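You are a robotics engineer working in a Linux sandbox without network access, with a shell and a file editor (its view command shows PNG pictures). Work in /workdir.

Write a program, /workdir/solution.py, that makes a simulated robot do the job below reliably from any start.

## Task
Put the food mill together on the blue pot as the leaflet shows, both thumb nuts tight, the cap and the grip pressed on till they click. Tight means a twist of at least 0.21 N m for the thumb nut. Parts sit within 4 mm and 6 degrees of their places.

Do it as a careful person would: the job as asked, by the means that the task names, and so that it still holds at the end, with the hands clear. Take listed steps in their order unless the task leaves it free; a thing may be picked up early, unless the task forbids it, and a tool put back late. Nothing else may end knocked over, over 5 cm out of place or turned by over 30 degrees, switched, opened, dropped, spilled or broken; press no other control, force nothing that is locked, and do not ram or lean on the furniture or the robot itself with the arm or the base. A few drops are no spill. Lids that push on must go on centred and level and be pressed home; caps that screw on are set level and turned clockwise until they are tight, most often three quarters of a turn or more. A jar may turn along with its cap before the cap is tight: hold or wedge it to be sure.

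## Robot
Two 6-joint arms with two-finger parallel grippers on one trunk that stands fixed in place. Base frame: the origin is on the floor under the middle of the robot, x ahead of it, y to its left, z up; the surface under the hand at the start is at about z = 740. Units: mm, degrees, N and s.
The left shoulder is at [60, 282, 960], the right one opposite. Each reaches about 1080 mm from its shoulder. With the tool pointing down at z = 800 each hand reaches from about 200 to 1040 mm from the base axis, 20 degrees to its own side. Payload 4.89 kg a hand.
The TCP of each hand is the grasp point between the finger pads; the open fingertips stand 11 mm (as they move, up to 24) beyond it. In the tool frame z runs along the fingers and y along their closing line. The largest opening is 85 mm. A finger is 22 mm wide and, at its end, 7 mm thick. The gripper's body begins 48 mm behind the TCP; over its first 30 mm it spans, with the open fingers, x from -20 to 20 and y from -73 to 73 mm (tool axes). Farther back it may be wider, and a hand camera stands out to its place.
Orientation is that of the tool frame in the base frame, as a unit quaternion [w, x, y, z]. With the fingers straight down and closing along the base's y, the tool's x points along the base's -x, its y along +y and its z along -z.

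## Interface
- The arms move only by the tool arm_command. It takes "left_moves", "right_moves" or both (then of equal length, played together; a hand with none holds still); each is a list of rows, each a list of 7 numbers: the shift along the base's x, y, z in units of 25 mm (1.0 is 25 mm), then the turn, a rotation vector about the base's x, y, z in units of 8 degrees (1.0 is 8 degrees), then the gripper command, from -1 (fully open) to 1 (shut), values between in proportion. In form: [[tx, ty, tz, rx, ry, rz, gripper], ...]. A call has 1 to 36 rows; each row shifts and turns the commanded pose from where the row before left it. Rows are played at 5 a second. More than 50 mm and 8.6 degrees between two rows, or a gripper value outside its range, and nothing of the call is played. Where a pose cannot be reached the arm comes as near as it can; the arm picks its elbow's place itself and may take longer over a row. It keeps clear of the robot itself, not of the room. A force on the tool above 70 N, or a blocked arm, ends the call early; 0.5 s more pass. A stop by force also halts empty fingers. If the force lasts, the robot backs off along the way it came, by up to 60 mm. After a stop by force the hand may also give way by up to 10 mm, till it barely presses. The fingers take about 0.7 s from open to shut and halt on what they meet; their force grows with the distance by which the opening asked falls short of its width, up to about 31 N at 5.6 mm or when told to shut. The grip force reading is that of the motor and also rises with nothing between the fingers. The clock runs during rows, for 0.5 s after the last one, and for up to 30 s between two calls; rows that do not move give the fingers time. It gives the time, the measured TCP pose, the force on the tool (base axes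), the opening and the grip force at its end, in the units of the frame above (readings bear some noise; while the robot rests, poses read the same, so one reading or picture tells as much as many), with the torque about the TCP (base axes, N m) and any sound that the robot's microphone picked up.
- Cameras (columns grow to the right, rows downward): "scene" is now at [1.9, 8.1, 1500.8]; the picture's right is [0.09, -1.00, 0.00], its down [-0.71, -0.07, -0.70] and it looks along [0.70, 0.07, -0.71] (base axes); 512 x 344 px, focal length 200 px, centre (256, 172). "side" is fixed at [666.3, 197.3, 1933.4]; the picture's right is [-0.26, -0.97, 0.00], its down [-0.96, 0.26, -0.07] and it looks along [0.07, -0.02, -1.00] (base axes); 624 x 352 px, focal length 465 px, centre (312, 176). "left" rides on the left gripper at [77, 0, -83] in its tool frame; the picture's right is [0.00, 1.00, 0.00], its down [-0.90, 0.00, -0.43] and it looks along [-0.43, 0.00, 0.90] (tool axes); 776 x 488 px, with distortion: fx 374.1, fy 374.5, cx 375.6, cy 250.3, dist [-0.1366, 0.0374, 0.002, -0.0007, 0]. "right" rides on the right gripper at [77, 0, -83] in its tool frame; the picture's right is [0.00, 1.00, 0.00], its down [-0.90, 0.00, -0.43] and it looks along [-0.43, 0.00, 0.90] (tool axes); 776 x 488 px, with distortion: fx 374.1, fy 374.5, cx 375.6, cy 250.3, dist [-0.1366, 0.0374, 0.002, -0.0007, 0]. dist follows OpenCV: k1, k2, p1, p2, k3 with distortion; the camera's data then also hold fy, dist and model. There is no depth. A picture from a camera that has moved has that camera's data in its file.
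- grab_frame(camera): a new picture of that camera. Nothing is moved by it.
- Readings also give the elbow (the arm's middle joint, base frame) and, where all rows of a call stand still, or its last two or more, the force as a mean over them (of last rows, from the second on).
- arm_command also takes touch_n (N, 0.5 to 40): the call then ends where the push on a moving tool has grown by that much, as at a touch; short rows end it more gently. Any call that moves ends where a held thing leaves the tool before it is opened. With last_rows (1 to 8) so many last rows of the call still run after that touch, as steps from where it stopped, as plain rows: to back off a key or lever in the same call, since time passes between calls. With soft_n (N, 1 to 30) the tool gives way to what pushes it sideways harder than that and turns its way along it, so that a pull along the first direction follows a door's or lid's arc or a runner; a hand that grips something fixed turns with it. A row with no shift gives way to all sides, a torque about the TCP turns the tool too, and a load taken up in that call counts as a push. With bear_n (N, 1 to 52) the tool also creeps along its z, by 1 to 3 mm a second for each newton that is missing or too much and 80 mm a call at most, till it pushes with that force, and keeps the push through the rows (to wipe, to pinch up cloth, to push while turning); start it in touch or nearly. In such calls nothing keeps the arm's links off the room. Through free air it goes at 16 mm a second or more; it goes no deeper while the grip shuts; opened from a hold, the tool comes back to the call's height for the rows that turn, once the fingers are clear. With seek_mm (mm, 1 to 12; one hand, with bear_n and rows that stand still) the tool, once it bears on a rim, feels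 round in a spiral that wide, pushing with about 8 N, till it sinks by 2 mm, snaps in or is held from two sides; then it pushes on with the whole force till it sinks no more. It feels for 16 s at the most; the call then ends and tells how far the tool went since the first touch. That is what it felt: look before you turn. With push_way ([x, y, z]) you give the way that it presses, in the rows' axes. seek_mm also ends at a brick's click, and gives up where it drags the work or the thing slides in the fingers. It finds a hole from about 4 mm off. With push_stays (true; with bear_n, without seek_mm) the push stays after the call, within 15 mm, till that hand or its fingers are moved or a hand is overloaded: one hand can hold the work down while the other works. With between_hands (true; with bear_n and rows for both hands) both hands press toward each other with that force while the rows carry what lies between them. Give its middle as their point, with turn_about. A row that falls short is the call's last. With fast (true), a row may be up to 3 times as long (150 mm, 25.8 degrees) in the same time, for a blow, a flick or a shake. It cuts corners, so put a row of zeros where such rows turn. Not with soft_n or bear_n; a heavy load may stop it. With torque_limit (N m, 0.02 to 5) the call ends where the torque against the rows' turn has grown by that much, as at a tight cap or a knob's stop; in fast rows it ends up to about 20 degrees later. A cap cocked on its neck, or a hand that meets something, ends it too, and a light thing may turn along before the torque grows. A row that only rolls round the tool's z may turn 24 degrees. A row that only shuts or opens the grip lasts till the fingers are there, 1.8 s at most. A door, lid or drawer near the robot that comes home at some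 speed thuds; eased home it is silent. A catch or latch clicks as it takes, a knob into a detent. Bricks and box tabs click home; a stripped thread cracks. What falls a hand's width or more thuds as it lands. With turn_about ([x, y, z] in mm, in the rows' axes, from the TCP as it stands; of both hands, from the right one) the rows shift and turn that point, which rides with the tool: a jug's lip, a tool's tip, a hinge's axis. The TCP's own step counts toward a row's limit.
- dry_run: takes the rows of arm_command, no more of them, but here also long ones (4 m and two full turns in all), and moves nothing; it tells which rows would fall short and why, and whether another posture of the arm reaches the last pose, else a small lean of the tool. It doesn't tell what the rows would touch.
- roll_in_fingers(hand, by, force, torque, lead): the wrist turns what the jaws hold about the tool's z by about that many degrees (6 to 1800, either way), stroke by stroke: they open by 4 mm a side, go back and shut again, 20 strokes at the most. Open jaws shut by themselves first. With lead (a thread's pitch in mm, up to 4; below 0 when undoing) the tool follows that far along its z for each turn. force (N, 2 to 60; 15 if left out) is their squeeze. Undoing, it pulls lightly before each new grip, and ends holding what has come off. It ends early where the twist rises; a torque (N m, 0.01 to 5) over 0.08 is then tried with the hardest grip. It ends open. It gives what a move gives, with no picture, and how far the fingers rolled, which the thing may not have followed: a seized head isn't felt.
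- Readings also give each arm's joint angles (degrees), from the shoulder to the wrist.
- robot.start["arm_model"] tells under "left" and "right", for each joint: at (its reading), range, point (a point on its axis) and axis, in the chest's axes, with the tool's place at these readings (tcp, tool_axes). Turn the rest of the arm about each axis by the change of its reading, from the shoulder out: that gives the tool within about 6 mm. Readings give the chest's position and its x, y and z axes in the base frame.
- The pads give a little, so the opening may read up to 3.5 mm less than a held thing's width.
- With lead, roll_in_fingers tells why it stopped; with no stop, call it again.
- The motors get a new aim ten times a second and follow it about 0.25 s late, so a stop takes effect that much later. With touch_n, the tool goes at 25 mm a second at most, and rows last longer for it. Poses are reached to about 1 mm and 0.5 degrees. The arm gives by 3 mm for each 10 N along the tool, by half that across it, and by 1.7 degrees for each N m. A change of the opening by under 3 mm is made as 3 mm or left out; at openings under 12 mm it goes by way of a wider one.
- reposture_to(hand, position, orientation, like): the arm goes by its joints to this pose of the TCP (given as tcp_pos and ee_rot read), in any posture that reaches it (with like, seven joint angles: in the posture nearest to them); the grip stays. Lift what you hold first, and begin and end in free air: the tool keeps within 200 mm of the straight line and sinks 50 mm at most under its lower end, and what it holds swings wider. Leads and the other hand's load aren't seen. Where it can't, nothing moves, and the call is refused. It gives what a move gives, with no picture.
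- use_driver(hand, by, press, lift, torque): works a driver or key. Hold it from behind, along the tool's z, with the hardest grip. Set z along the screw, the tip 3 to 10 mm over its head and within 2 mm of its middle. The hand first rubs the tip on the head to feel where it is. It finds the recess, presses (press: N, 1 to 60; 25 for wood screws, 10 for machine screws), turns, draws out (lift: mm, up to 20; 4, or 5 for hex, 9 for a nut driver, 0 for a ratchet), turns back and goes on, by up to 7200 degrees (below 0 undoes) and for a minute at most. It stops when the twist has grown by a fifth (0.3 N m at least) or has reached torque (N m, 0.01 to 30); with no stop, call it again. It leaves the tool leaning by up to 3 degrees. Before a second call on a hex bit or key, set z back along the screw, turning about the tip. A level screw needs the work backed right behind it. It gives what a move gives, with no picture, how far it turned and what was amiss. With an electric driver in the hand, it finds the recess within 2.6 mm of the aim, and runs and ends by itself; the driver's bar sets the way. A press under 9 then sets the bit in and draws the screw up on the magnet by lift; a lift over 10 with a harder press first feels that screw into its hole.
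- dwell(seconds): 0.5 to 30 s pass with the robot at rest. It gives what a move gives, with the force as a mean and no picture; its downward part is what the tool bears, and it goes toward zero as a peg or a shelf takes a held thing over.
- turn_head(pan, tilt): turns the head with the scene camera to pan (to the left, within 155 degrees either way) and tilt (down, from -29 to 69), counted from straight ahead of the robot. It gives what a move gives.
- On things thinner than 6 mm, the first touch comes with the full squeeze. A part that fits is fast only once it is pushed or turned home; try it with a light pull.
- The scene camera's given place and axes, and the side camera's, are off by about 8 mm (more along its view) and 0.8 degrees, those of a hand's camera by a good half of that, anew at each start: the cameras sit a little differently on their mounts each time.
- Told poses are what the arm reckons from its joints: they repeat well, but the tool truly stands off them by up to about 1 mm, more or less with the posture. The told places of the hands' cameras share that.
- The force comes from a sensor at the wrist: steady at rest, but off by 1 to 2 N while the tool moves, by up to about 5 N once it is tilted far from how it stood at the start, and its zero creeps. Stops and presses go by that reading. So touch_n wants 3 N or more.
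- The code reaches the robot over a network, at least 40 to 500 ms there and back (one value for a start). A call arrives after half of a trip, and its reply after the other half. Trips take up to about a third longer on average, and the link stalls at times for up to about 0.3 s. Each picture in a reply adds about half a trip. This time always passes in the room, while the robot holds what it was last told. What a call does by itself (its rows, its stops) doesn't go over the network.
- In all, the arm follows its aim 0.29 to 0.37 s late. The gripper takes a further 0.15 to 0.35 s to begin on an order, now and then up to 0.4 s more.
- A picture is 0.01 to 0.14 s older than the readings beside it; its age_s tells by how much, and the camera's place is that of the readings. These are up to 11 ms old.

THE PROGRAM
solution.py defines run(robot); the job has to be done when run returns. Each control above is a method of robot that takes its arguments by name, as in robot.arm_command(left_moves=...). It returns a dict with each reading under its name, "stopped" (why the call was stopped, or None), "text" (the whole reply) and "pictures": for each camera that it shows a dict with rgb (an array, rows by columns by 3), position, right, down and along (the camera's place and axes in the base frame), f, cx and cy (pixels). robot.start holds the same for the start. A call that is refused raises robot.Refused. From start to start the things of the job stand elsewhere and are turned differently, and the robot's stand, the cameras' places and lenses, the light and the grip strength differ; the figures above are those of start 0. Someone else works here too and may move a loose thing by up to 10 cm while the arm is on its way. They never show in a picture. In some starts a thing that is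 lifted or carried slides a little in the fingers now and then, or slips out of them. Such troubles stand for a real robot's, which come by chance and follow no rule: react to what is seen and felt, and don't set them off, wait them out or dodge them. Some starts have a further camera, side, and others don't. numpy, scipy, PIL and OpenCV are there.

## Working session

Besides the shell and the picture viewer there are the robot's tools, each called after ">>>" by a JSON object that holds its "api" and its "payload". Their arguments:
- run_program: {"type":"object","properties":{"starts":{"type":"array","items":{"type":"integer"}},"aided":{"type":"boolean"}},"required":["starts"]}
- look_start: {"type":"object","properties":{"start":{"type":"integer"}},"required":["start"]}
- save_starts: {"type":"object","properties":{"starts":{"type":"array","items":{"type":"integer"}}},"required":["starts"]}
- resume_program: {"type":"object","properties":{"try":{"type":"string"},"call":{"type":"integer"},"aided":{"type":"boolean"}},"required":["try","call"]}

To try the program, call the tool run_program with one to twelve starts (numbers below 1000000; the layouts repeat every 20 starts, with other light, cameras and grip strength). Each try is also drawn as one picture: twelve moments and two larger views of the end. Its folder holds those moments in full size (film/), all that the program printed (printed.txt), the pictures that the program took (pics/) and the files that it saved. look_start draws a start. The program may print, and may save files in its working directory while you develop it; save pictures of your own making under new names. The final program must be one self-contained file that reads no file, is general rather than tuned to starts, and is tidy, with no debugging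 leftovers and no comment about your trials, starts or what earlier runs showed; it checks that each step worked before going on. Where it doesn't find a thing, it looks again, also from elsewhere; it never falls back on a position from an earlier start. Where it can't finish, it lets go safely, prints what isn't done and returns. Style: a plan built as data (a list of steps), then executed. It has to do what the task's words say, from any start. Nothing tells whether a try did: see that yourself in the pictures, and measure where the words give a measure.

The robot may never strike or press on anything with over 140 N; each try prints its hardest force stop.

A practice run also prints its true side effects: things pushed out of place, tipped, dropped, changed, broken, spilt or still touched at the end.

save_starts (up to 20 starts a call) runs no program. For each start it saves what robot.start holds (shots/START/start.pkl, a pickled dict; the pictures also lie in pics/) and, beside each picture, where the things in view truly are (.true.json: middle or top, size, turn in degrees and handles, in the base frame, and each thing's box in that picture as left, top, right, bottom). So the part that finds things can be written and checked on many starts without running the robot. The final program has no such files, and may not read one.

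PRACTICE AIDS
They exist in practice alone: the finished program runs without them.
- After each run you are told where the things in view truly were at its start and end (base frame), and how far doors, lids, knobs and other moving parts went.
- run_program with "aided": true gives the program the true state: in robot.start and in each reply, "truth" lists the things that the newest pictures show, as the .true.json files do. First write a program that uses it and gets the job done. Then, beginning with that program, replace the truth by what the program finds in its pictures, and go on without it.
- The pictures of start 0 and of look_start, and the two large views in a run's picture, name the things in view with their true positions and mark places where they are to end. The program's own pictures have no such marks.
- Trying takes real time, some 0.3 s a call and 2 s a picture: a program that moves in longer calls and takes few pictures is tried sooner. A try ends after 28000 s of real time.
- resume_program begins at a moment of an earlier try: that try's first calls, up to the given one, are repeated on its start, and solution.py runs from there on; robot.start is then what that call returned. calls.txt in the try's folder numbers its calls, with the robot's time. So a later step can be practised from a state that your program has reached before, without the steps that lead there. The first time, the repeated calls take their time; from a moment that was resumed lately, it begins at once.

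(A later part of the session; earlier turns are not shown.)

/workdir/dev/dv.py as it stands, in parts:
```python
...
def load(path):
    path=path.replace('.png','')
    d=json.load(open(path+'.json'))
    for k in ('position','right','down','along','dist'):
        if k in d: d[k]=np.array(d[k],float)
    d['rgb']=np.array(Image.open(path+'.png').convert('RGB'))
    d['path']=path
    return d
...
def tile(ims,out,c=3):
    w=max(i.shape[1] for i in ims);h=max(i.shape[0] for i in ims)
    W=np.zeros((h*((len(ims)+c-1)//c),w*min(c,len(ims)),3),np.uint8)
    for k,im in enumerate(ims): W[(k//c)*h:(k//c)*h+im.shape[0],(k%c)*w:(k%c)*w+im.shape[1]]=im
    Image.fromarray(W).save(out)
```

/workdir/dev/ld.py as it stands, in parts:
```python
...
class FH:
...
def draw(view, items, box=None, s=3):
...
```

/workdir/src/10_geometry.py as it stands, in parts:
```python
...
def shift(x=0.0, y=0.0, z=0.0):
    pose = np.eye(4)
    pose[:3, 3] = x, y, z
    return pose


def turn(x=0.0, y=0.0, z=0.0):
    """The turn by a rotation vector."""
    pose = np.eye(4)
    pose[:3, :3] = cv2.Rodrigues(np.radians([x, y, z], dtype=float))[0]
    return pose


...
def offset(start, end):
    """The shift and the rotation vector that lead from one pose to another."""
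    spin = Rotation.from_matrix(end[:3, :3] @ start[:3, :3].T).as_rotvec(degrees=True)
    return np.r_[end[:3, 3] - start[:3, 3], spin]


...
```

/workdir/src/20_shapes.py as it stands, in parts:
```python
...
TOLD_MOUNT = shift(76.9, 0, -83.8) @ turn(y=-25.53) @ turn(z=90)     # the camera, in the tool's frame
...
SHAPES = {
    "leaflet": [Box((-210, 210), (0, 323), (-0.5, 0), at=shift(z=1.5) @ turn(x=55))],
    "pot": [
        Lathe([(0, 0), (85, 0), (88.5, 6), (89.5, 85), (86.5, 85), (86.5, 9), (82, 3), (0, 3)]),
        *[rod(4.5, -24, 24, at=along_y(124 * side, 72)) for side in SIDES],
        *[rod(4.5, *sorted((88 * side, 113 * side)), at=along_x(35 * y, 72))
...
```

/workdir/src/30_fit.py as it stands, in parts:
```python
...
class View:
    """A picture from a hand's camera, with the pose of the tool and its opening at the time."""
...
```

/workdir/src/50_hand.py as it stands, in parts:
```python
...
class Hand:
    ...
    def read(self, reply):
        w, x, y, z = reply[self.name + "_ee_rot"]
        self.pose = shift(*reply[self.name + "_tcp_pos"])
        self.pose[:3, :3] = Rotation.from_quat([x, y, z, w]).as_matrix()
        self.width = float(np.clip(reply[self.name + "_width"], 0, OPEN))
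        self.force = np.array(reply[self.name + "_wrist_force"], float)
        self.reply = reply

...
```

```bash
cd /workdir && cat src/70_work.py src/80_run.py dev/x_log.py dev/x_t1.py dev/build.sh dev/ld.py
```

```text
# ----------------------------------------------------------------------------------------------
# The work at the table
# ----------------------------------------------------------------------------------------------

class Step(NamedTuple):
    part: str
    onto: str
    seat: np.ndarray    # where the part ends, in the frame of what it goes onto
    entry: float        # how far above the seat it comes to that
    clear: float        # and how far above the seat it is clear of the whole mill
    fix: str            # the Bench method that brings it home


SURVEY = (      # x, y, z and yaw of the left hand; the right hand takes the mirror image
    (570, 420, 1100, 0), (770, 480, 1100, 25), (770, 230, 1090, -25), (590, 170, 1100, 0))
SECOND_SURVEY = ((680, 560, 1040, 40), (800, 380, 1040, 70), (720, 150, 1040, -70), (540, 260, 1040, -30))
AREA = (440, -560), (1150, 900)


class Bench:
    """The two hands, what they know of the things, and what they can do with them."""

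    def __init__(self, robot, plan):
        self.robot, self.plan = robot, plan
        self.left, self.right = self.hands = [Hand(robot, "left"), Hand(robot, "right")]
        self.named = {name: Thing(name) for name in ("leaflet", "pot", *[step.part for step in plan])}
        self.things = list(self.named.values())
        self.mill = [self.named["pot"]]     # what has been put together so far
        self.table = None                   # the sides of an area that is surely on the table

    def of_kind(self, *kinds):
        return [thing for thing in self.things if thing.kind in kinds]

    # Looking

    def tour(self, stations):
        """Pictures of the whole table from high above it."""
        views = []
        for hand in self.hands:
            for x, y, z, yaw in stations:
                hand.move(tool_at(x, y * hand.side, z, yaw * hand.side), opening=OPEN)
                views.append(hand.look())
            hand.move(hand.home)
        return views

    def survey(self):
        """Finds all things, and how the cameras sit."""
        views, leaflet = [], self.named["leaflet"]
        for stations in (SURVEY, SECOND_SURVEY):
            views += self.tour(stations)
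            for hand in self.hands:
                seat_camera(hand, [view for view in views if view.hand is hand])
            for thing in self.things:
                thing.pose = None
            Chart(views, *AREA, 4.0).find(self.of_kind("pot", "bowl", "bar"), self.things)
            calibrate(self.hands, views, leaflet.others(self.things), (10, 6, 4, 2.5, 1.5))
            coarse = Chart(views, AREA[0], np.add(AREA[1], 250), 8.0)
            coarse.find_leaflet(leaflet)
            self.table = coarse.table_sides(25.0)
            for cell, size in ((3.0, 60), (2.0, 0)):
                wanted = [thing for thing in self.things[1:] if thing.pose is None and thing.span > size]
                Chart(views, *AREA, cell).find(wanted, self.things)
            calibrate(self.hands, views, leaflet.others(self.things), (2.5, 1.5))
            missing = [thing.name for thing in self.things if thing.pose is None]
            if not missing:
                return
        raise Setback("not found: " + ", ".join(missing))

    def confirm(self, thing, view):
        """Refines the place of a thing on the table from a close view."""
        merit, pose = thing.sighting(thing.pose, [view], self.things, (12, 6, 3, 1.5))
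        if merit < SURE:
            raise Setback(f"the {thing.name} is not where it was")
        thing.pose = pose

    def look_at_load(self, hand, view):
        """Measures how the load sits in the fingers."""
        load = hand.load
        pose, support = fit(load.solids, view.tool @ hand.hold, [view], (2, 0.5, 1, 0.5, 2, 0.5),
                            reaches=(10, 5, 2.5, 1.5), about=view.tool)
        hand.hold = inv(view.tool) @ pose

    def follow(self, thing, views, slack, screens=()):
        """Refits a part of the mill; what has been put on after it goes along."""
        pose, support = fit(thing.solids, thing.pose, views, slack,
                            [*thing.screens(self.things, thing.pose), *screens], (8, 4, 2, 1.5))
        change = pose @ inv(thing.pose)
        for rider in self.mill[self.mill.index(thing):]:
            rider.pose = change @ rider.pose
        return support

    def inspect(self):
        """Two views of the mill from above."""
        hand, (x, y) = self.left, self.named["pot"].pose[:2, 3]
        views = []
        for yaw in (-45, 45):
            self.travel(hand, hand.drawn_in(tool_at(x, y, 1000, yaw)), OPEN)
            views.append(hand.look())
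        return views

    # Moving

    def space(self, *without):
        return Space([(thing, thing.pose) for thing in self.things if thing not in without])

    def travel(self, hand, goal, opening=None):
        """Takes a hand through free air, once the other one is out of its way."""
        for other in self.hands:
            if other is not hand and apart(other.aim, other.home) > 20:
                self.go(other, other.home)
        hand.opening = hand.opening if opening is None else opening
        self.go(hand, goal)

    def go(self, hand, goal):
        path = self.space(hand.load).way(hand, goal, 40.0 if hand.load is None else 25.0)
        if path is None:
            raise Setback("no clear way")
        if stopped := hand.play(path):
            raise Setback(stopped)

    def take(self, thing, hand, grasp):
        self.travel(hand, thing.pose @ grasp.tool @ HOVER, grasp.opening)
        self.confirm(thing, hand.look())
        tool = thing.pose @ grasp.tool
        hand.move(tool @ shift(z=-55))
        if hand.move(tool, pace=5, touch_n=6):
            raise Setback(f"the fingers met something at the {thing.name}")
        hand.set_fingers(0.0)
        if abs(hand.width - grasp.width + 1) > 4:
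            raise Setback(f"the fingers missed the {thing.name}")
        hand.load, hand.hold = thing, inv(grasp.tool)

    def back_off(self, hand):
        if stopped := hand.move(hand.drawn_in(hand.aim @ HOVER), pace=15):
            raise Setback(stopped)

    def let_go(self, hand):
        hand.load.pose, hand.load = hand.aim @ hand.hold, None
        hand.set_fingers(round(hand.width) + 18.0)
        self.back_off(hand)

    def set_down(self, hand, goal):
        thing = hand.load
        self.travel(hand, goal @ inv(hand.hold) @ HOVER)
        self.look_at_load(hand, hand.look())
        tool = goal @ inv(hand.hold)
        hand.move(raised(tool, 6), pace=15)
        hand.move(raised(tool, -4), pace=1.5, touch_n=4)
        self.let_go(hand)
        thing.pose = goal

    def ferry(self, thing, carry):
        self.take(thing, carry.hand, carry.grasp)
        self.back_off(carry.hand)
        self.set_down(carry.hand, carry.goal)

    # Getting ready

    def planned(self, pot):
        """Where the parts of the mill will be for a pose of the pot."""
        poses = {"pot": pot}
        for step in self.plan:
            built = self.named[step.part] in self.mill
            poses[step.part] = self.named[step.part].pose if built else poses[step.onto] @ step.seat
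        return poses

    def seat(self, step):
        return self.named[step.onto].pose @ step.seat

    def router(self, step, pot):
        thing, poses = self.named[step.part], self.planned(pot)
        standing = [(other, other.pose) for other in thing.others(self.things)]
        coming = [(other, poses[other.name]) for other in self.of_kind("pot", "bowl") if other is not thing]
        seats = [poses[step.part] @ turn(z=yaw) for yaw in range(0, 360, SYMMETRY.get(thing.kind, 30))]
        return Router(thing, self.hands, Space(standing), Space(standing + coming), self.table, seats, step.clear)

    def site(self):
        """The least change of the pot's pose after which the left hand reaches every seat."""
        pot, bowl = self.named["pot"], self.named["bowl"]
        fixed = Space([(thing, thing.pose) for thing in self.of_kind("leaflet", "bowl", "sweeper")])
        holds = [(step, grasps_of(self.named[step.part], shift(z=TABLE), (0,))[0]) for step in self.plan[1:]]
        changes = itertools.product(range(-150, 151, 10), range(-150, 151, 10), range(-20, 21, 10))
        for x, y, yaw in sorted(changes, key=lambda c: math.hypot(c[0], c[1], 1.2 * c[2])):
            poses = self.planned(nudged(pot.pose, np.array([x, y, 0, 0, 0, yaw])))
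            tools = [raised(poses[step.part], step.clear) @ grasp.tool for step, grasp in holds]
            if self.left.stretch(tools).max() < STRETCH - 6:
                mill = np.vstack([apply(poses[thing.name], thing.cloud) for thing in (pot, bowl)])
                if fixed.tree.query(mill)[0].min() > 10:
                    return poses["pot"]
        raise Setback("no place for the pot within reach")

    def put_aside(self, step, pot):
        route = self.router(step, pot).shortest(least_stops=1)
        if route is None:
            raise Setback(f"no way to take the {step.part} aside")
        self.ferry(self.named[step.part], route[0])

    def make_room(self):
        """Takes parts aside that the mill would cover or shut in, and draws the pot within reach."""
        pot, bowl = self.named["pot"], self.named["bowl"]
        pot.pose = pot.pose @ turn(z=180 * (pot.pose[0, 1] < 0))     # its y points away from the robot
        site = self.site()
        mill = Space([(pot, pose) for pose in between(site, pot.pose, 15.0)]
                     + [(pot, site), (bowl, self.planned(site)["bowl"])])
        for step in self.plan[1:]:
            thing = self.named[step.part]
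            for _ in range(2):
                room = mill.room(apply(thing.pose, thing.cloud))
                if room < 15 or room < 60 and not self.router(step, site).straight(thing.pose):
                    self.put_aside(step, site)
        if np.abs(offset(pot.pose, site)).max() > 1:
            self.drag(pot, site)

    def drag(self, pot, site):
        """Slides the pot, which is too heavy to be carried by its rim."""
        space, hand = self.space(pot), self.left
        rated = [(min(merit, space.comfort(hand, site @ grasp.tool, grasp)), grasp)
                 for merit, _, grasp in space.takes(pot, pot.pose, [hand], (0,))]
        merit, grasp = max(rated, key=lambda pair: pair[0], default=(-1, None))
        if merit < 0:
            raise Setback("no hold on the pot")
        self.take(pot, hand, grasp)
        stopped = hand.play(between(hand.aim, site @ grasp.tool, 5.0, hand.hold))
        self.let_go(hand)
        if stopped:
            raise Setback(stopped)

    def bring(self, step):
        """Fetches a step's part, over stops on the table if need be, to above its seat."""
        thing, pot = self.named[step.part], self.named["pot"]
        for _ in range(5):
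            route = self.router(step, pot.pose).shortest()
            if route is None:
                around = Space([(thing, thing.pose)])
                loose = [(around.room(apply(other.pose, other.cloud)), k) for k, later in enumerate(self.plan)
                         if (other := self.named[later.part]) is not thing and other not in self.mill]
                if not loose or min(loose)[0] > 50:
                    break
                self.put_aside(self.plan[min(loose)[1]], pot.pose)
            elif len(route) > 1:
                self.ferry(thing, route[0])
            else:
                hand, grasp, seat = route[0]
                self.take(thing, hand, grasp)
                self.back_off(hand)
                self.travel(hand, raised(seat, step.clear) @ grasp.tool)
                hand.hold = hand.hold @ inv(seat) @ self.seat(step)     # the same, as the part is symmetric
                return
        raise Setback(f"no way to bring the {thing.name} to its place")

    # Putting together

    def line_up(self, step):
        """Looks at the load and at the mill. Returns the pose of the tool with the load seated."""
        hand = self.left
        view = hand.look()
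        self.look_at_load(hand, view)
        held = [(hand.load.solids, view.tool @ hand.hold)]
        self.follow(self.mill[:2][-1], [view], (3, 3, 0, 0, 0, 1), held)
        return self.seat(step) @ inv(hand.hold)

    def lower(self, step, tool):
        """Lowers the load onto its seat. Returns how far above the seat it came to a halt."""
        hand = self.left
        hand.move(raised(tool, step.entry + 6), pace=10)
        hand.move(raised(tool, -3), pace=2.5, touch_n=5)
        return hand.aim[2, 3] - tool[2, 3]

    def lay(self, step):
        hand = self.left
        tool = self.line_up(step)
        if self.lower(step, tool) > 3:
            hand.play([hand.aim] * 2, bear_n=8, seek_mm=4)
        self.mill.append(hand.load)
        self.let_go(hand)

    def check(self, step):
        views = self.inspect()
        thing = self.named[step.part]
        self.follow(self.mill[1], views, (3, 3, 1, 0.5, 0.5, 2))
        self.follow(thing, views, (2, 2, 2, 2, 2, 3 * (thing.kind in SYMMETRY)))
        return offset(self.seat(step), thing.pose)


# ----------------------------------------------------------------------------------------------
# The leaflet's steps
# ----------------------------------------------------------------------------------------------

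PLAN = [
    Step("bowl", "pot", shift(z=48), 10, 55, "lay"),
    Step("disc", "bowl", shift(z=3.5), 5, 90, "lay"),
    Step("sweeper", "disc", shift(z=2.8), 20, 90, "lay"),
    Step("spring", "sweeper", shift(z=34.2), 83, 97, "lay"),
    Step("collar", "sweeper", shift(z=62.2), 55, 70, "lay"),
    Step("bar", "bowl", shift(z=80), 44, 58, "lay"),
    Step("first nut", "bowl", shift(-110, 0, 90), 11, 30, "screw"),
    Step("second nut", "bowl", shift(110, 0, 90), 11, 30, "screw"),
    Step("crank", "sweeper", shift(z=89.7), 27, 42, "lay"),
    Step("cap", "sweeper", shift(z=105.7), 11, 32, "press"),
    Step("grip", "crank", shift(70, 0, 9.5), 27, 42, "press"),
]


# ---- dev harness
import pickle, time, os, traceback
np.set_printoptions(precision=1, suppress=True, linewidth=220)
LOGF = open('log.txt', 'w')
def log(*a): print(*a, file=LOGF, flush=True)
SHORT = {'blue enamel pot': 'pot', 'food mill bowl': 'bowl', 'sieve disc': 'disc', 'spiral sweeper': 'sweeper', 'coil spring': 'spring', 'white collar': 'collar',
         'cross bar': 'bar', 'red crank': 'crank', 'thumb nut': 'nut', 'wooden grip': 'grip', 'red cap': 'cap', 'leaflet': 'leaflet'}
def pp(P): return '(%.1f %.1f %.1f y%.1f l%.1f)' % (*P[:3, 3], heading(P), lean(P)) if P is not None else 'None'
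class Spy:
    def __init__(s, robot): s.r = robot; s.n = 0; s.start = robot.start; s.Refused = robot.Refused; s.truth = []; s.about = None
    def __getattr__(s, name):
        def call(**kw):
            try: o = getattr(s.r, name)(**kw)
            except s.r.Refused as e: s.n += 1; log(s.n, 'REFUSED', name, e); raise
            s.n += 1
            if name == 'grab_frame':
                s.truth = o.get('truth', [])
                log(s.n, 'look', kw['camera'], ' '.join('%s%s y%s t%s' % (SHORT.get(t['name']), t['centre'], t['yaw'], t['tilt']) for t in s.truth if s.about and SHORT.get(t['name']) == s.about))
                return o
            h = kw.get('hand') or ('left' if 'left_moves' in kw else 'right')
            rows = np.array(kw.get(h + '_moves', np.zeros((1, 7)))); opts = {k: v for k, v in kw.items() if not k.endswith('_moves') and k != 'hand'}
            said = [l for l in o['text'].split('\n') if not l.startswith(('left_', 'right_', 'time_s', 'chest', 'head', 'truth')) and l.strip()]
            log(s.n, 't%.0f' % o['time_s'], name if name != 'arm_command' else '', h[0], len(rows), rows[:, :3].sum(0) * 25, opts or '', '->', np.array(o[h + '_tcp_pos']), 'F', np.array(o[h + '_wrist_force']),
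                'T', ' '.join('%.2f' % x for x in o[h + '_wrist_torque']), 'w', o[h + '_width'], '|'.join(said)[:420])
            return o
        return call
_fit = fit
def fit(solids, pose, views, slack, screens=(), reaches=(6, 3, 1.5), about=None):
    out, sup = _fit(solids, pose, views, slack, screens, reaches, about)
    if len(views) <= 3 and VERBOSE:
        name = next((k for k, v in SHAPES.items() if v is solids), '?')
        log('    fit', name, pp(out), 'moved', offset(pose, out), 'sup %.2f' % sup)
    return out, sup
VERBOSE = True
def spy_on(cls, *names):
    for name in names:
        def wrapper(self, *a, _f=getattr(cls, name), _n=name, **k):
            t = next((x for x in a if isinstance(x, (Thing, Step))), None)
            if t is not None: self.robot.about = (t.name if isinstance(t, Thing) else t.part).split()[-1]
            g = next((x for x in a if isinstance(x, Grasp)), None)
            log('==', _n, getattr(t, 'name', None) or getattr(t, 'part', ''), 'tilt %s' % g.tilt if g else '')
            try: r = _f(self, *a, **k)
            except Setback as e: log('== SETBACK in', _n, ':', e); raise
            if r is not None and not isinstance(r, list): log('==', _n, '->', pp(r) if np.shape(r) == (4, 4) else r)
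            return r
        setattr(cls, name, wrapper)
def state(b):
    return dict(poses={t.name: t.pose for t in b.things}, mill=[t.name for t in b.mill], table=b.table,
                hands={h.name: (h.mount, h.aim, h.opening, h.load and h.load.name, h.hold) for h in b.hands})
def save(b, tag):
    pickle.dump(state(b), open('ck_%s_%d.pkl' % (tag.replace(' ', ''), b.robot.n), 'wb')); log('#### checkpoint', tag, b.robot.n)
def restore(b, f):
    d = pickle.load(open(f, 'rb')); b.robot.n = int(f.split('_')[-1][:-4])
    for t in b.things: t.pose = d['poses'][t.name]
    b.mill = [b.named[n] for n in d['mill']]; b.table = d['table']
    for h in b.hands:
        h.mount, h.aim, h.opening, load, h.hold = d['hands'][h.name]; h.load = load and b.named[load]

spy_on(Bench, 'survey', 'make_room', 'take', 'set_down', 'drag', 'bring', 'line_up', 'lower', 'lay', 'check')
def run(robot):
    b = Bench(Spy(robot), PLAN)
    try:
        b.survey(); log({t.name: pp(t.pose) for t in b.things}); log([offset(TOLD_MOUNT, h.mount) for h in b.hands]); save(b, 'room')
        b.make_room()
        for s in PLAN[:6]:
            save(b, s.part); b.bring(s); save(b, 'fix' + s.part); getattr(b, s.fix)(s); b.check(s)
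        save(b, 'end')
    except Exception:
        log(traceback.format_exc())
#!/bin/bash
# usage: dev/build.sh [extra files]  -> solution.py
cd /workdir && cat src/*.py "$@" > solution.py && python3 -c "import ast;ast.parse(open('solution.py').read())" && wc -l solution.py
import glob, pickle, json, sys, types, os
import numpy as np
np.set_printoptions(precision=2, suppress=True, linewidth=200)
sys.path.insert(0, '/workdir/dev')
import dv
exec(''.join(open(f).read() for f in sorted(glob.glob('/workdir/src/*.py'))))
NOM = shift(77, 0, -83.7) @ np.array([[0, -.9024, -.4309, 0], [1, 0, 0, 0], [0, -.4309, .9024, 0], [0, 0, 0, 1]])
NOM[:3, :3] = Rotation.from_matrix(NOM[:3, :3]).as_matrix()
class FH:
    def __init__(s, name, mount): s.name = name; s.told_mount = mount.copy(); s.mount = mount.copy()
def told_mount0(h):
    d = pickle.load(open('/workdir/shots/0/start.pkl', 'rb'))
    T = shift(*d[h + '_tcp_pos']); T[:3, :3] = Rotation.from_matrix(np.array(d['arm_model'][h]['tool_axes']).T).as_matrix()
    return inv(T) @ picture_pose(d['pictures'][h])
NAMES = {'blue enamel pot': 'pot', 'food mill bowl': 'bowl', 'sieve disc': 'disc', 'spiral sweeper': 'sweeper', 'coil spring': 'spring', 'white collar': 'collar',
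         'cross bar': 'bar', 'red crank': 'crank', 'thumb nut': 'nut', 'wooden grip': 'grip', 'red cap': 'cap', 'leaflet': 'leaflet'}
def true_pose(t):
    n = NAMES[t['name']]; c = t['centre']
    if n == 'grip' and t['tilt'] > 45:
        return None
    P = shift(*c) @ turn(z=t['yaw']) @ shift(z=-t['size'][2] / 2)
    if abs(P[2, 3] - 740) < 1.1: P[2, 3] = 740
    if n == 'bowl': P = P @ shift(y=45)
    if n == 'crank': P = P @ shift(x=-35)
    return P
def draw(view, items, box=None, s=3):
    im = cv2.resize(view.image.clip(0, 255).astype(np.uint8), None, fx=s, fy=s, interpolation=cv2.INTER_CUBIC)
    allp = []
    for solids, pose, *scr in items:
        t = Trace(solids, pose, view, scr[0] if scr else []); px, _ = t.project(pose); allp.append(px)
        for p, w in zip(px, t.weights): cv2.circle(im, tuple(((p + .5) * s * 16 - 8).astype(int)), 14, (0, 255, 0) if w > .9 else (255, 0, 255), -1, cv2.LINE_AA, 4)
    if box == 'auto':
        a = np.vstack(allp); box = np.r_[a.min(0) - 8, a.max(0) + 8].clip(0, None) if len(a) else None
    if box is not None: b = (np.array(box) * s).astype(int); im = im[b[1]:b[3], b[0]:b[2]]
    return im
RECS = sorted(glob.glob('/workdir/runs/00[56]_*/rec.pkl'), key=lambda f: int(f.split('start')[1].split('/')[0]))
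def true_pose(t):
    n = NAMES[t['name']]; c = t['centre']
    if n == 'grip' and t['tilt'] > 45:
        return shift(*c) @ turn(z=t['yaw']) @ turn(y=-t['tilt']) @ shift(z=-23)
    P = shift(*c) @ turn(z=t['yaw']) @ shift(z=-t['size'][2] / 2)
    if abs(P[2, 3] - 740) < 1.1: P[2, 3] = 740
    if n == 'bowl': P = P @ shift(y=45)
    if n == 'crank': P = P @ shift(x=-35)
    if n == 'leaflet': P = shift(c[0], c[1], 740) @ turn(z=t['yaw']) @ shift(y=-92)
    return P
def load_rec(f):
    r = pickle.load(open(f, 'rb'))
    hands = {h: FH(h, TOLD_MOUNT) for h in ('left', 'right')}
    views = [View(x['pic'], hands[x['hand']], 85.2) for x in r]
    truth = {}
    for x in r[:8]:
        for t in x['truth']:
            n = NAMES[t['name']]
            if n == 'nut':
                if 'nut' in truth and apart(truth['nut'], true_pose(t)) > 5: n = 'nut2'
            truth[n] = true_pose(t)
    return hands, views, truth

RECS7 = sorted(glob.glob('/workdir/runs/007_*/rec.pkl'))
class Th:
    def __init__(s,n,p): s.name=n; s.solids=SHAPES[n.rstrip('2')]; s.pose=p.copy()
    def may_hide(s,o): return s is not o and s.name in('pot','bowl','sweeper') and apart(s.pose,o.pose)<300
```

```bash
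cd /workdir && ls runs/008_start0 runs/008_start0/pics | head -80; head -5 runs/008_start0/calls.txt; wc -l runs/008_start0/calls.txt; sed -n '/checkpoint spring/,$p' runs/008_start0/log.txt | sed -E 's/\|?(the )?(left|right)?[^|]*joints allow[^|]*//g; s/\|?[^|]*stops so far[^|]*//g' | cut -c1-230
```

```text
runs/008_start0:
calls.txt
ck_bar_125.pkl
ck_bowl_30.pkl
ck_collar_109.pkl
ck_disc_46.pkl
ck_end_142.pkl
ck_fixbar_132.pkl
ck_fixbowl_37.pkl
ck_fixcollar_116.pkl
ck_fixdisc_53.pkl
ck_fixspring_100.pkl
ck_fixsweeper_84.pkl
ck_room_18.pkl
ck_spring_93.pkl
ck_sweeper_63.pkl
film
film.png
log.txt
pics
printed.txt
solution.py

runs/008_start0/pics:
000_left.json
000_left.png
000_right.json
000_right.png
000_scene.json
000_scene.png
000_side.json
000_side.png
002_left.json
002_left.png
004_left.json
004_left.png
007_left.json
007_left.png
009_left.json
009_left.png
013_right.json
013_right.png
015_right.json
015_right.png
017_right.json
017_right.png
020_right.json
020_right.png
024_left.json
024_left.png
031_left.json
031_left.png
039_left.json
039_left.png
047_left.json
047_left.png
054_left.json
054_left.png
057_left.json
057_left.png
059_left.json
059_left.png
067_left.json
067_left.png
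075_left.json
075_left.png
078_left.json
078_left.png
082_right.json
082_right.png
089_right.json
089_right.png
098_left.json
098_left.png
105_left.json
105_left.png
112_left.json
112_left.png
114_left.json
114_left.png
1 1.6 s arm_command
2 1.7 s grab_frame
3 3.8 s arm_command
4 4.0 s grab_frame
5 6.2 s arm_command
142 runs/008_start0/calls.txt
#### checkpoint spring 93
== bring spring 
== take spring tilt 0

95 look left spring[574.0, 88.0, 754.0] y18.0 t0
    fit spring (572.3 89.1 740.0 y0.1 l0.0) moved [-0.3 -0.   0.   0.   0.  -0. ] sup 0.68





#### checkpoint fixspring 100
== lay spring 
== line_up spring 
101 look left spring[802.0, 220.0, 939.0] y48.0 t0
    fit spring (801.8 220.1 924.8 y-89.4 l2.7) moved [ 0.8  0.  -0.5  0.  -2.2  0. ] sup 0.73
    fit bowl (802.3 220.6 783.1 y-91.2 l1.1) moved [ 0.5 -0.3  0.  -0.  -0.  -0.2] sup 0.39
== line_up -> (801.7 219.3 860.3 y-179.8 l177.8)
== lower spring 

|stopped in row 36 (left hand): the force on the tool changed by as much as was asked; the commanded pose now lies on the row's line, as far along as the tool got
== lower -> 3.0


== check spring 

107 look left spring[801.0, 219.0, 843.0] y47.0 t0

109 look left spring[801.0, 219.0, 843.0] y47.0 t0
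    fit bowl (802.4 220.8 782.4 y-90.6 l1.4) moved [ 0.   0.2 -0.7 -0.7  0.4  0.6] sup 0.52
    fit spring (800.7 219.3 827.8 y-89.1 l0.5) moved [-0.8 -1.3 -2.9  0.8  0.2  0. ] sup 0.79
== check -> [-1.  -0.7  0.1  0.8  0.1  0.1]
#### checkpoint collar 109
== bring collar 
== take collar tilt 0

111 look left collar[653.0, 494.0, 746.0] y-92.0 t0
    fit collar (652.4 494.0 740.0 y-0.3 l0.0) moved [ 0.1 -0.   0.   0.   0.  -0.3] sup 0.80





#### checkpoint fixcollar 116
== lay collar 
== line_up collar 
117 look left collar[802.0, 220.0, 931.0] y-120.0 t1
    fit collar (800.5 220.7 926.1 y-89.2 l0.5) moved [-0.9 -0.1  0.3 -0.1 -0.5  0. ] sup 0.86
    fit bowl (803.7 219.9 782.4 y-90.6 l1.4) moved [ 1.3 -0.9  0.   0.  -0.   0.1] sup 0.58
== line_up -> (804.5 219.7 881.3 y-179.2 l179.0)
== lower collar 

|stopped in row 25 (left hand): the force on the tool changed by as much as was asked; the commanded pose now lies on the row's line, as far along as the tool got
== lower -> 2.7000000000000455


== check collar 

123 look left collar[801.0, 219.0, 863.0] y-117.0 t0

125 look left collar[801.0, 219.0, 863.0] y-117.0 t0
    fit bowl (801.8 220.7 783.3 y-90.2 l1.7) moved [-1.9  0.8  0.9  0.3  1.7  0.3] sup 0.52
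    fit collar (801.0 219.7 855.8 y-88.8 l1.5) moved [-1.8 -0.5 -3.5  0.8 -0.7 -0. ] sup 0.74
== check -> [-2.5 -0.2 -0.7  0.8 -0.7 -0. ]
#### checkpoint bar 125
== bring bar 
== take bar tilt 0

127 look left bar[692.0, -80.0, 748.0] y-82.0 t0
    fit bar (691.8 -79.0 740.0 y98.1 l0.0) moved [ 0.   0.9  0.   0.   0.  -0. ] sup 0.93





#### checkpoint fixbar 132
== lay bar 
== line_up bar 
133 look left bar[805.0, 222.0, 929.0] y-90.0 t1
    fit bar (804.3 222.5 920.9 y-90.2 l2.0) moved [-0.1 -0.3  0.4 -0.8  0.   0. ] sup 0.84
    fit bowl (800.9 220.6 783.3 y-90.2 l1.7) moved [-1.  -0.1  0.   0.  -0.  -0. ] sup 0.47
== line_up -> (803.3 222.6 889.0 y89.8 l178.7)
== lower bar 

|stopped in row 22 (left hand): the force on the tool changed by as much as was asked; the commanded pose now lies on the row's line, as far along as the tool got
== lower -> 5.699999999999932
|the left tool went since the first touch: [-2.1, 1.5, -2.1]


== check bar 

140 look left bar[800.0, 223.0, 877.0] y-89.0 t0

142 look left bar[800.0, 223.0, 877.0] y-89.0 t0
    fit bowl (800.6 222.7 783.1 y-89.8 l1.4) moved [-0.3  2.1 -0.2  1.3  0.1  0.4] sup 0.51
    fit bar (800.3 222.9 868.2 y-88.9 l0.3) moved [ 0.1 -1.   1.8  0.1 -1.1 -0.5] sup 0.84
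== check -> [-2.2  0.4  5.2 -0.1 -1.1  0.9]
#### checkpoint end 142
```

```bash
cd /workdir && ls runs/008_start0/pics | grep png | tr '\n' ' '; cat dev/dv.py; cat dev/dims.py; cat dev/shapes_param.py | head -70; grep -n "look" runs/008_start0/log.txt | cut -c1-120 | sed -n 9,60p
```

```text
000_left.png 000_right.png 000_scene.png 000_side.png 002_left.png 004_left.png 007_left.png 009_left.png 013_right.png 015_right.png 017_right.png 020_right.png 024_left.png 031_left.png 039_left.png 047_left.png 054_left.png 057_left.png 059_left.png 067_left.png 075_left.png 078_left.png 082_right.png 089_right.png 098_left.png 105_left.png 112_left.png 114_left.png 116_left.png 123_left.png 130_left.png 132_left.png 134_left.png 141_left.png 148_left.png 150_left.png 152_left.png 159_left.png 168_left.png 170_left.png import json, glob, numpy as np, cv2
from PIL import Image
from scipy.spatial.transform import Rotation as Rot
def load(path):
    path=path.replace('.png','')
    d=json.load(open(path+'.json'))
    for k in ('position','right','down','along','dist'):
        if k in d: d[k]=np.array(d[k],float)
    d['rgb']=np.array(Image.open(path+'.png').convert('RGB'))
    d['path']=path
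    return d
def KD(p): return np.array([[p['f'],0,p['cx']],[0,p.get('fy',p['f']),p['cy']],[0,0,1.]]), p.get('dist',np.zeros(5))
def pose(p,fix=np.zeros(6)):
    A=np.array([p['right'],p['down'],p['along']]).T
    u,_,vt=np.linalg.svd(A); A=u@vt
    return A@Rot.from_rotvec(np.radians(fix[3:6])).as_matrix(), p['position']+A@fix[:3]
def proj(p,P,fix=np.zeros(6)):
    A,e=pose(p,fix); X=(np.asarray(P,float)-e)@A
    x=X[...,0]/X[...,2]; y=X[...,1]/X[...,2]; K,d=KD(p); r2=x*x+y*y
    s=1+d[0]*r2+d[1]*r2*r2
    xd=x*s+2*d[2]*x*y+d[3]*(r2+2*x*x); yd=y*s+d[2]*(r2+2*y*y)+2*d[3]*x*y
    return np.stack([xd*K[0,0]+K[0,2],yd*K[1,1]+K[1,2]],-1)
def rays(p,uv,fix=np.zeros(6)):
    K,d=KD(p); n=cv2.undistortPointsIter(np.asarray(uv,float).reshape(-1,1,2),K,d,None,None,(3,30,1e-9))[:,0]
    A,e=pose(p,fix); r=np.c_[n,np.ones(len(n))]@A.T
    return e,r/np.linalg.norm(r,axis=1)[:,None]
def rect(p,o,ax,ay,xr,yr,s,fix=np.zeros(6),grid=10):
    xs=np.arange(xr[0],xr[1],1/s); ys=np.arange(yr[1],yr[0],-1/s)
    P=np.asarray(o,float)+xs[None,:,None]*np.asarray(ax)+ys[:,None,None]*np.asarray(ay)
    uv=proj(p,P,fix).astype(np.float32)
    im=cv2.remap(p['rgb'],uv[...,0],uv[...,1],cv2.INTER_CUBIC)
    if grid:
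        ov=im.copy()
        for x in np.arange(np.ceil(xr[0]/grid)*grid,xr[1],grid):
            c=int(round((x-xr[0])*s)); cv2.line(ov,(c,0),(c,im.shape[0]),(0,255,255),1); cv2.putText(im,'%g'%x,(c+1,10),0,.35,(255,255,0),1)
        for y in np.arange(np.ceil(yr[0]/grid)*grid,yr[1],grid):
            c=int(round((yr[1]-y)*s)); cv2.line(ov,(0,c),(im.shape[1],c),(0,255,255),1); cv2.putText(im,'%g'%y,(0,c-1),0,.35,(255,255,0),1)
        im=cv2.addWeighted(im,.75,ov,.25,0)
    return im
def side(p,o,xr,yr,s,fix=np.zeros(6),grid=10):
    A,e=pose(p,fix); d=np.asarray(o,float)-e; d[2]=0; d/=np.linalg.norm(d)
    return rect(p,o,[d[1],-d[0],0],[0,0,1],xr,yr,s,fix,grid)
def tile(ims,out,c=3):
    w=max(i.shape[1] for i in ims);h=max(i.shape[0] for i in ims)
    W=np.zeros((h*((len(ims)+c-1)//c),w*min(c,len(ims)),3),np.uint8)
    for k,im in enumerate(ims): W[(k//c)*h:(k//c)*h+im.shape[0],(k%c)*w:(k%c)*w+im.shape[1]]=im
    Image.fromarray(W).save(out)
# joint fit of camera mounts, part poses and dimensions on the start-0 close-ups
exec(open('/workdir/dev/ld.py').read())
hands={h:FH(h,told_mount0(h)) for h in ('left','right')}
f=np.array([1.256,5.247,-6.311,0.321,-0.28,-0.115]); hands['right'].mount=hands['right'].mount@shift(*f[:3])@turn(*f[3:])
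f=np.array([-.7,-2.3,3.5,-.28,.45,-.39]); hands['left'].mount=hands['left'].mount@shift(*f[:3])@turn(*f[3:])
views=[]
for fn in sorted(glob.glob('/workdir/runs/003_start0/pics/*.png'))+sorted(glob.glob('/workdir/runs/005_start0/pics/*.png')):
    h=fn.split('_')[-1][:-4]
    if h in hands and '000_' not in fn: v=View(dv.load(fn),hands[h],85.2); v.fn=fn; v.tool0=v.tool.copy(); views.append(v)
th=[t for t in json.load(open('/workdir/shots/0/pics/000_scene.true.json'))['things'] if t['centre'][:2]!=[611,275]]
poses={NAMES[t['name']]:true_pose(t) for t in th}
poses['grip']=shift(576,-175,755)@turn(z=13)@turn(y=-83)@shift(z=-23)
D=dict(DIMS); D.update(fx=11,fo=7.2,fl=37.5,ft=0,fw=0)
def allshapes(D):
    S=shapes(D); tip=tip_reach(85.2)+D['ft']; w=42.6+D['fw']
    S['pads']=[Box((-D['fx'],D['fx']),(s*w,s*(w+D['fo'])),(tip-D['fl'],tip)) for s in (-1,1)]
    return S
fixed=dict(ph=.05,sz=.1,dh=.1,sh=.3,ch=.3,ah=.3,kt=.3,nh=.3,gh=.3,qh=.3,fx=.3)
keys=list(D); D0=dict(D); names=list(poses)
nv=len(views); N=12+6*len(names)+len(keys)+6*nv
sig=np.r_[[5,5,5,.5,.5,.5]*2,np.concatenate([[3,3,.3,.01,.01,3] if n!='grip' else [3,3,3,3,3,3] for n in names]),[fixed.get(k,1.5) for k in keys],[.5,.5,.5,.04,.04,.04]*nv]
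tot=np.zeros(N)
for it,reach in enumerate([5,5,4,3,3,2,2,1.5,1.5,1.5,1.2,1.2]):
    S=allshapes(D); Sk={k:allshapes({**D,k:D[k]+.002}) for k in keys}
    H=np.diag(1/sig**2); b=-tot/sig**2; stats={}
    for vi,v in enumerate(views):
        eye=v.pose[:3,3]; hi=0 if v.hand.name=='left' else 6
        for ni,n in enumerate(names+['pads']):
            P=v.tool if n=='pads' else poses[n]
            if n!='pads' and (np.linalg.norm(P[:3,3]-eye)>(480 if n in('pot','bowl','bar','sweeper','disc') else 330)): continue
            scr=[] if n=='pads' else [(hand_solids(85.2),v.tool)]+[(S[m],poses[m]) for m in names if m!=n and m in('pot','bowl','sweeper','grip')]
            t=Trace(S[n],P,v,scr)
            if len(t.points)<15: continue
            pts,pull,miss=t.equations(P,reach)
            sc=.3 if n=='pads' else 1/np.sqrt(max(1,len(pts)/150))
            pull=pull*sc; miss=miss*sc
            J=np.zeros((len(pts),N))
            J[:,hi:hi+6]=-levers(pts,pull,eye,v.tool[:3,:3])
            if n!='pads':
                J[:,12+6*ni:18+6*ni]=levers(pts,pull,P[:3,3],np.eye(3))
                o=N-6*nv+6*vi; J[:,o:o+6]=-levers(pts,pull,v.tool[:3,3],np.eye(3))
            step=3*np.linalg.norm(eye-P[:3,3])/v.focal[0]
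            for ki,k in enumerate(keys):
                A=Sk[k][n]
                if all(np.array_equal(getattr(x,'a',getattr(x,'low',0)),getattr(y,'a',getattr(y,'low',0))) and np.array_equal(getattr(x,'high',0),getattr(y,'high',0)) and np.array_equal(x.at,y.at) and getattr(x,'sweep',0)==getattr(y,'sweep',0) and np.array_equal(getattr(x,'low',0),getattr(y,'low',0)) for x,y in zip(A,S[n])): continue
                q=np.vstack([apply(s.at,s.edges(apply(inv(P@s.at),eye),step)[0]) for s in A])
                if len(q)!=len(t.keep): continue
                J[:,12+6*len(names)+ki]=((apply(P,q[t.keep])-pts)/.002*pull).sum(1)
            H+=J.T@J; b+=J.T@miss
            stats.setdefault(n,[]).append(t.support(P,.6))
    d=np.linalg.solve(H,b)*1.3; tot+=d
    for i,h in enumerate(('left','right')): hands[h].mount=nudged(hands[h].mount,d[6*i:6*i+6])
    for ni,n in enumerate(names): poses[n]=nudged(poses[n],d[12+6*ni:18+6*ni])
    for ki,k in enumerate(keys): D[k]+=d[12+6*len(names)+ki]
    for vi,v in enumerate(views): v.tool=nudged(v.tool,d[N-6*nv+6*vi:][:6])
print({n:round(float(sum(s)[0]/sum(s)[1]),2) for n,s in stats.items()})
sd=np.sqrt(np.diag(np.linalg.inv(H)))
print(' '.join('%s=%.2f(%.1f)'%(k,D[k],sd[12+6*len(names)+i]) for i,k in enumerate(keys)))
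for h in hands: print(h,offset(hands[h].told_mount,hands[h].mount),hands[h].mount[:3,3])
for n in names: print(n,poses[n][:3,3],round(heading(poses[n]),1),round(lean(poses[n]),1))
print('view errs',np.array([offset(v.tool0,v.tool) for v in views]).std(0),np.array([offset(v.tool0,v.tool) for v in views]).mean(0))
S=allshapes(D)
def V(k): return [v for v in views if '003_start0/pics/%03d'%k in v.fn][0]
ims=[draw(V(k),[(S[n],poses[n])],'auto',s) for k,n,s in [(100,'bowl',1.9),(96,'bowl',2.2),(85,'pot',1.9),(60,'pot',5)]]
0 and ims.append(draw(V(5),[(S['pads'],V(5).tool)],(130,310,270,460),3.4))
dv.tile(ims,'/tmp/m.png',2)
pickle.dump((D,{h:hands[h].mount for h in hands},poses),open('/workdir/dev/dims.pkl','wb'))


# ----------------------------------------------------------------------------------------------
# The shapes of the hand and of the parts. A part's origin is under its axis, at its foot.
# ----------------------------------------------------------------------------------------------

def tip_reach(width):
    """How far the fingertips stand beyond the TCP at an opening."""
    return math.sqrt(57.15 ** 2 - (width / 2 - 5.2) ** 2) - 32.6


def pads(width):
    tip = tip_reach(width)
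    return [Box((-11, 11), (side * width / 2, side * (width / 2 + 7.4)), (tip - 37.5, tip))
            for side in (-1, 1)]


def hand_solids(width):
    """What of the hand its own camera sees, a little oversize."""
    tip, half = tip_reach(width), width / 2
    solids = [Box((-30, 30), (-75, 75), (-80, -47))]
    for side in (-1, 1):
        solids += [Box((-11.5, 11.5), (side * (half - 0.3), side * (half + 8)), (tip - 38, tip + 0.5)),
                   Box((-9, 9), (side * (half + 7), side * (half + 17)), (tip - 40, tip - 8)),
                   Box((-19, 19), (side * (half - 0.3), side * (half + 42)), (-50, tip - 37))]
    return solids


def along_x(y, z):
    return shift(0, y, z) @ turn(y=90)


def along_y(x, z):
    return shift(x, 0, z) @ turn(x=-90)


def shapes(d):
    S = {}
    S["pot"] = [Lathe([(0, 0), (d["pb"], 0), (d["p0"], d["pz"]), (d["pr"], d["ph"]), (d["pi"], d["ph"]), (d["pi"], 9), (82, 3), (0, 3)])] + [
        rod(d["phr"], -22, 22, at=along_y(side * d["phx"], d["phz"])) for side in (-1, 1)] + [
        rod(d["phr"], *sorted((side * 90, side * 110)), at=along_x(y * d["phy"], d["phz"])) for side in (-1, 1) for y in (-1, 1)]
    S["bowl"] = [Lathe([(d["b0"], 0), (63, 0), (84, d["bfu"]), (d["bf"], d["bfu"]), (d["bf"], d["bfz"]), (d["bw"], d["bfz"]), (d["br"], d["bh"]), (d["bi"], d["bh"]),
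                        (d["bm"], d["bmz"]), (d["bs"], d["bsz"]), (d["bs"], d["blz"]), (d["b0"], d["blz"])])] + [
        Box((side * 99, side * d["lx"]), (-d["ly"], d["ly"]), (d["lz"] - 4, d["lz"])) for side in (-1, 1)] + [
        rod(3, d["lz"], d["sz"], at=shift(side * d["sx"])) for side in (-1, 1)] + [
        Lathe([(0, d["he"]), (8, d["he"]), (d["hr"], d["he"] + 5), (d["hr"], -122), (8.5, -110), (0, -110)], at=along_y(0, d["hz"]))]
    S["disc"] = [Lathe([(0, 0), (d["dr"], 0), (d["dr"], d["dt"]), (d["dp"], d["dt"]), (d["dp"], 20), (4, d["dh"]), (0, d["dh"])])]
    S["sweeper"] = [Lathe([(0, 0), (d["wh"], 0), (d["wh"], 30), (14, d["wz"]), (d["ws"], d["wz"]), (d["ws"], 89), (0, 89)]),
                    Box((-d["wq"], d["wq"]), (-d["wq"], d["wq"]), (89, 106)), rod(d["wt"], 106, 117), Blade(17, d["wr"], d["wl"], d["wu"], d["wa"])]
    S["spring"] = [Lathe([(d["si"], 0), (d["so"], 0), (d["so"], d["sh"]), (d["si"], d["sh"])])]
    S["collar"] = [Lathe([(d["ci"], 0), (d["co"], 0), (d["co"], d["ch"]), (d["ci"], d["ch"])])]
    S["bar"] = [Box((-d["ax"], d["ax"]), (-d["ay"], d["ay"]), (0, d["az"])), Lathe([(d["ai"], 0), (d["ao"], 0), (d["ao"], d["ah"]), (d["ai"], d["ah"])])] + [
        rod(d["ae"], d["az"] - 0.01, d["az"], at=shift(side * d["aex"])) for side in (-1, 1)]
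    S["nut"] = [Lathe([(d["ni"], 0), (d["nb"], 0), (d["nb"], d["nz"]), (d["no"], d["nz"]), (d["no"], d["nc"]), (d["nt"], d["nh"]), (d["ni"], d["nh"])])]
    S["crank"] = [Box((-d["kq"], d["kq"]), (-d["kq"], d["kq"]), (0, d["kh"])), Box((12, d["kx"]), (-d["ky"], d["ky"]), (d["k0"], d["kz"])),
                  rod(d["kp"], d["kz"], d["kt"], at=shift(d["kpx"])), Box((-d["ki"], d["ki"]), (-d["ki"], d["ki"]), (d["kh"] - 0.01, d["kh"]))]
    S["cap"] = [Lathe([(0, 0), (d["qr"], 0), (d["qr"], d["qz"]), (8, d["qm"]), (0, d["qh"])])]
    S["grip"] = [Lathe([(4, 0), (d["g0"], 0), (d["g1"], d["gz1"]), (d["g2"], d["gz2"]), (d["g2"], d["gz3"]), (d["g3"], d["gz4"]), (0, d["gh"]), (0, 24), (4, 24)])]
    return S


DIMS = dict(pb=84, p0=90, pz=6, pr=90, ph=85, pi=87, phr=5, phx=124.5, phz=72, phy=35,
            b0=53, bf=99, bfu=39, bfz=42, bw=85, br=99, bh=80, bi=96, bm=81, bmz=40, bs=61, bsz=7, blz=3, lx=123, ly=14, lz=80, sz=101, sx=110, he=-190, hr=11, hz=68,
            dr=60, dt=3, dp=6, dh=23, wh=17, wz=34, ws=5, wq=3.5, wt=2.7, wr=56, wl=2, wu=25, wa=330, si=7, so=9.8, sh=28, ci=5.4, co=14, ch=11,
            ax=124, ay=12, az=10, ai=5.5, ao=12, ah=16, ae=3.7, aex=110, ni=3.3, nb=9, nz=5, no=14.5, nc=15.5, nt=13, nh=17,
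            kq=12, kh=16, kx=82, ky=8, k0=1, kz=11, kp=4, kt=36, kpx=70, ki=3.8, qr=11, qz=14.5, qm=17, qh=19, g0=12.5, g1=12, gz1=28, g2=16, gz2=34, gz3=39, g3=13, gz4=44, gh=46)
26:20 look left nut[611.0, 275.0, 748.0] y115.0 t0 nut[628.0, 337.0, 748.0] y-24.0 t0
34:26 look left nut[561.0, 275.0, 818.0] y145.0 t0 nut[628.0, 337.0, 748.0] y-24.0 t0
44:32 look left bowl[873.0, 611.0, 790.0] y29.0 t0
54:38 look left bowl[760.0, 220.0, 892.0] y-86.0 t1
66:44 look left bowl[756.0, 222.0, 840.0] y-88.0 t0
68:46 look left bowl[756.0, 222.0, 840.0] y-88.0 t0
76:48 look left disc[830.0, -1.0, 751.0] y-82.0 t0
86:54 look left disc[802.0, 224.0, 887.0] y-48.0 t3
99:61 look left disc[801.0, 219.0, 804.0] y-45.0 t0
101:63 look left disc[801.0, 219.0, 804.0] y-45.0 t0
110:66 look right sweeper[827.0, -183.0, 798.0] y-63.0 t0
118:72 look right sweeper[805.0, -57.0, 813.0] y118.0 t1
127:79 look left sweeper[805.0, -56.0, 798.0] y118.0 t0
137:85 look left sweeper[802.0, 218.0, 943.0] y-89.0 t2
149:91 look left sweeper[801.0, 219.0, 854.0] y-89.0 t0
151:93 look left sweeper[801.0, 219.0, 854.0] y-89.0 t0
159:95 look left spring[574.0, 88.0, 754.0] y18.0 t0
169:101 look left spring[802.0, 220.0, 939.0] y48.0 t0
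181:107 look left spring[801.0, 219.0, 843.0] y47.0 t0
183:109 look left spring[801.0, 219.0, 843.0] y47.0 t0
191:111 look left collar[653.0, 494.0, 746.0] y-92.0 t0
201:117 look left collar[802.0, 220.0, 931.0] y-120.0 t1
213:123 look left collar[801.0, 219.0, 863.0] y-117.0 t0
215:125 look left collar[801.0, 219.0, 863.0] y-117.0 t0
223:127 look left bar[692.0, -80.0, 748.0] y-82.0 t0
233:133 look left bar[805.0, 222.0, 929.0] y-90.0 t1
246:140 look left bar[800.0, 223.0, 877.0] y-89.0 t0
248:142 look left bar[800.0, 223.0, 877.0] y-89.0 t0
```

```bash
cd /workdir && export OMP_NUM_THREADS=1 OPENBLAS_NUM_THREADS=1 && cat > dev/r8.py <<'EOF'
exec(open('/workdir/dev/ld.py').read())
ck = pickle.load(open('/workdir/runs/008_start0/ck_end_142.pkl','rb'))
H = {h: FH(h, ck['hands'][h][0]) for h in ('left','right')}
def V8(k, w=85.2):
    f = glob.glob('/workdir/runs/008_start0/pics/%03d_*.png' % k)[0]
    v = View(dv.load(f), H[f.split('_')[-1][:-4]], w); v.k = k; return v
EOF
python3 - <<'EOF'
exec(open('/workdir/dev/r8.py').read())
P = shift(801,220.5,789.5)@turn(z=-88)
ims=[draw(V8(k),[(SHAPES['bowl'],P)],'auto',2.2) for k in (57,59)]
dv.tile(ims,'/tmp/m.png',2)
print(offset(TOLD_MOUNT,H['left'].mount))
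EOF
```

```text
[-0.38  0.17  5.97  0.01 -0.04 -0.11]
```

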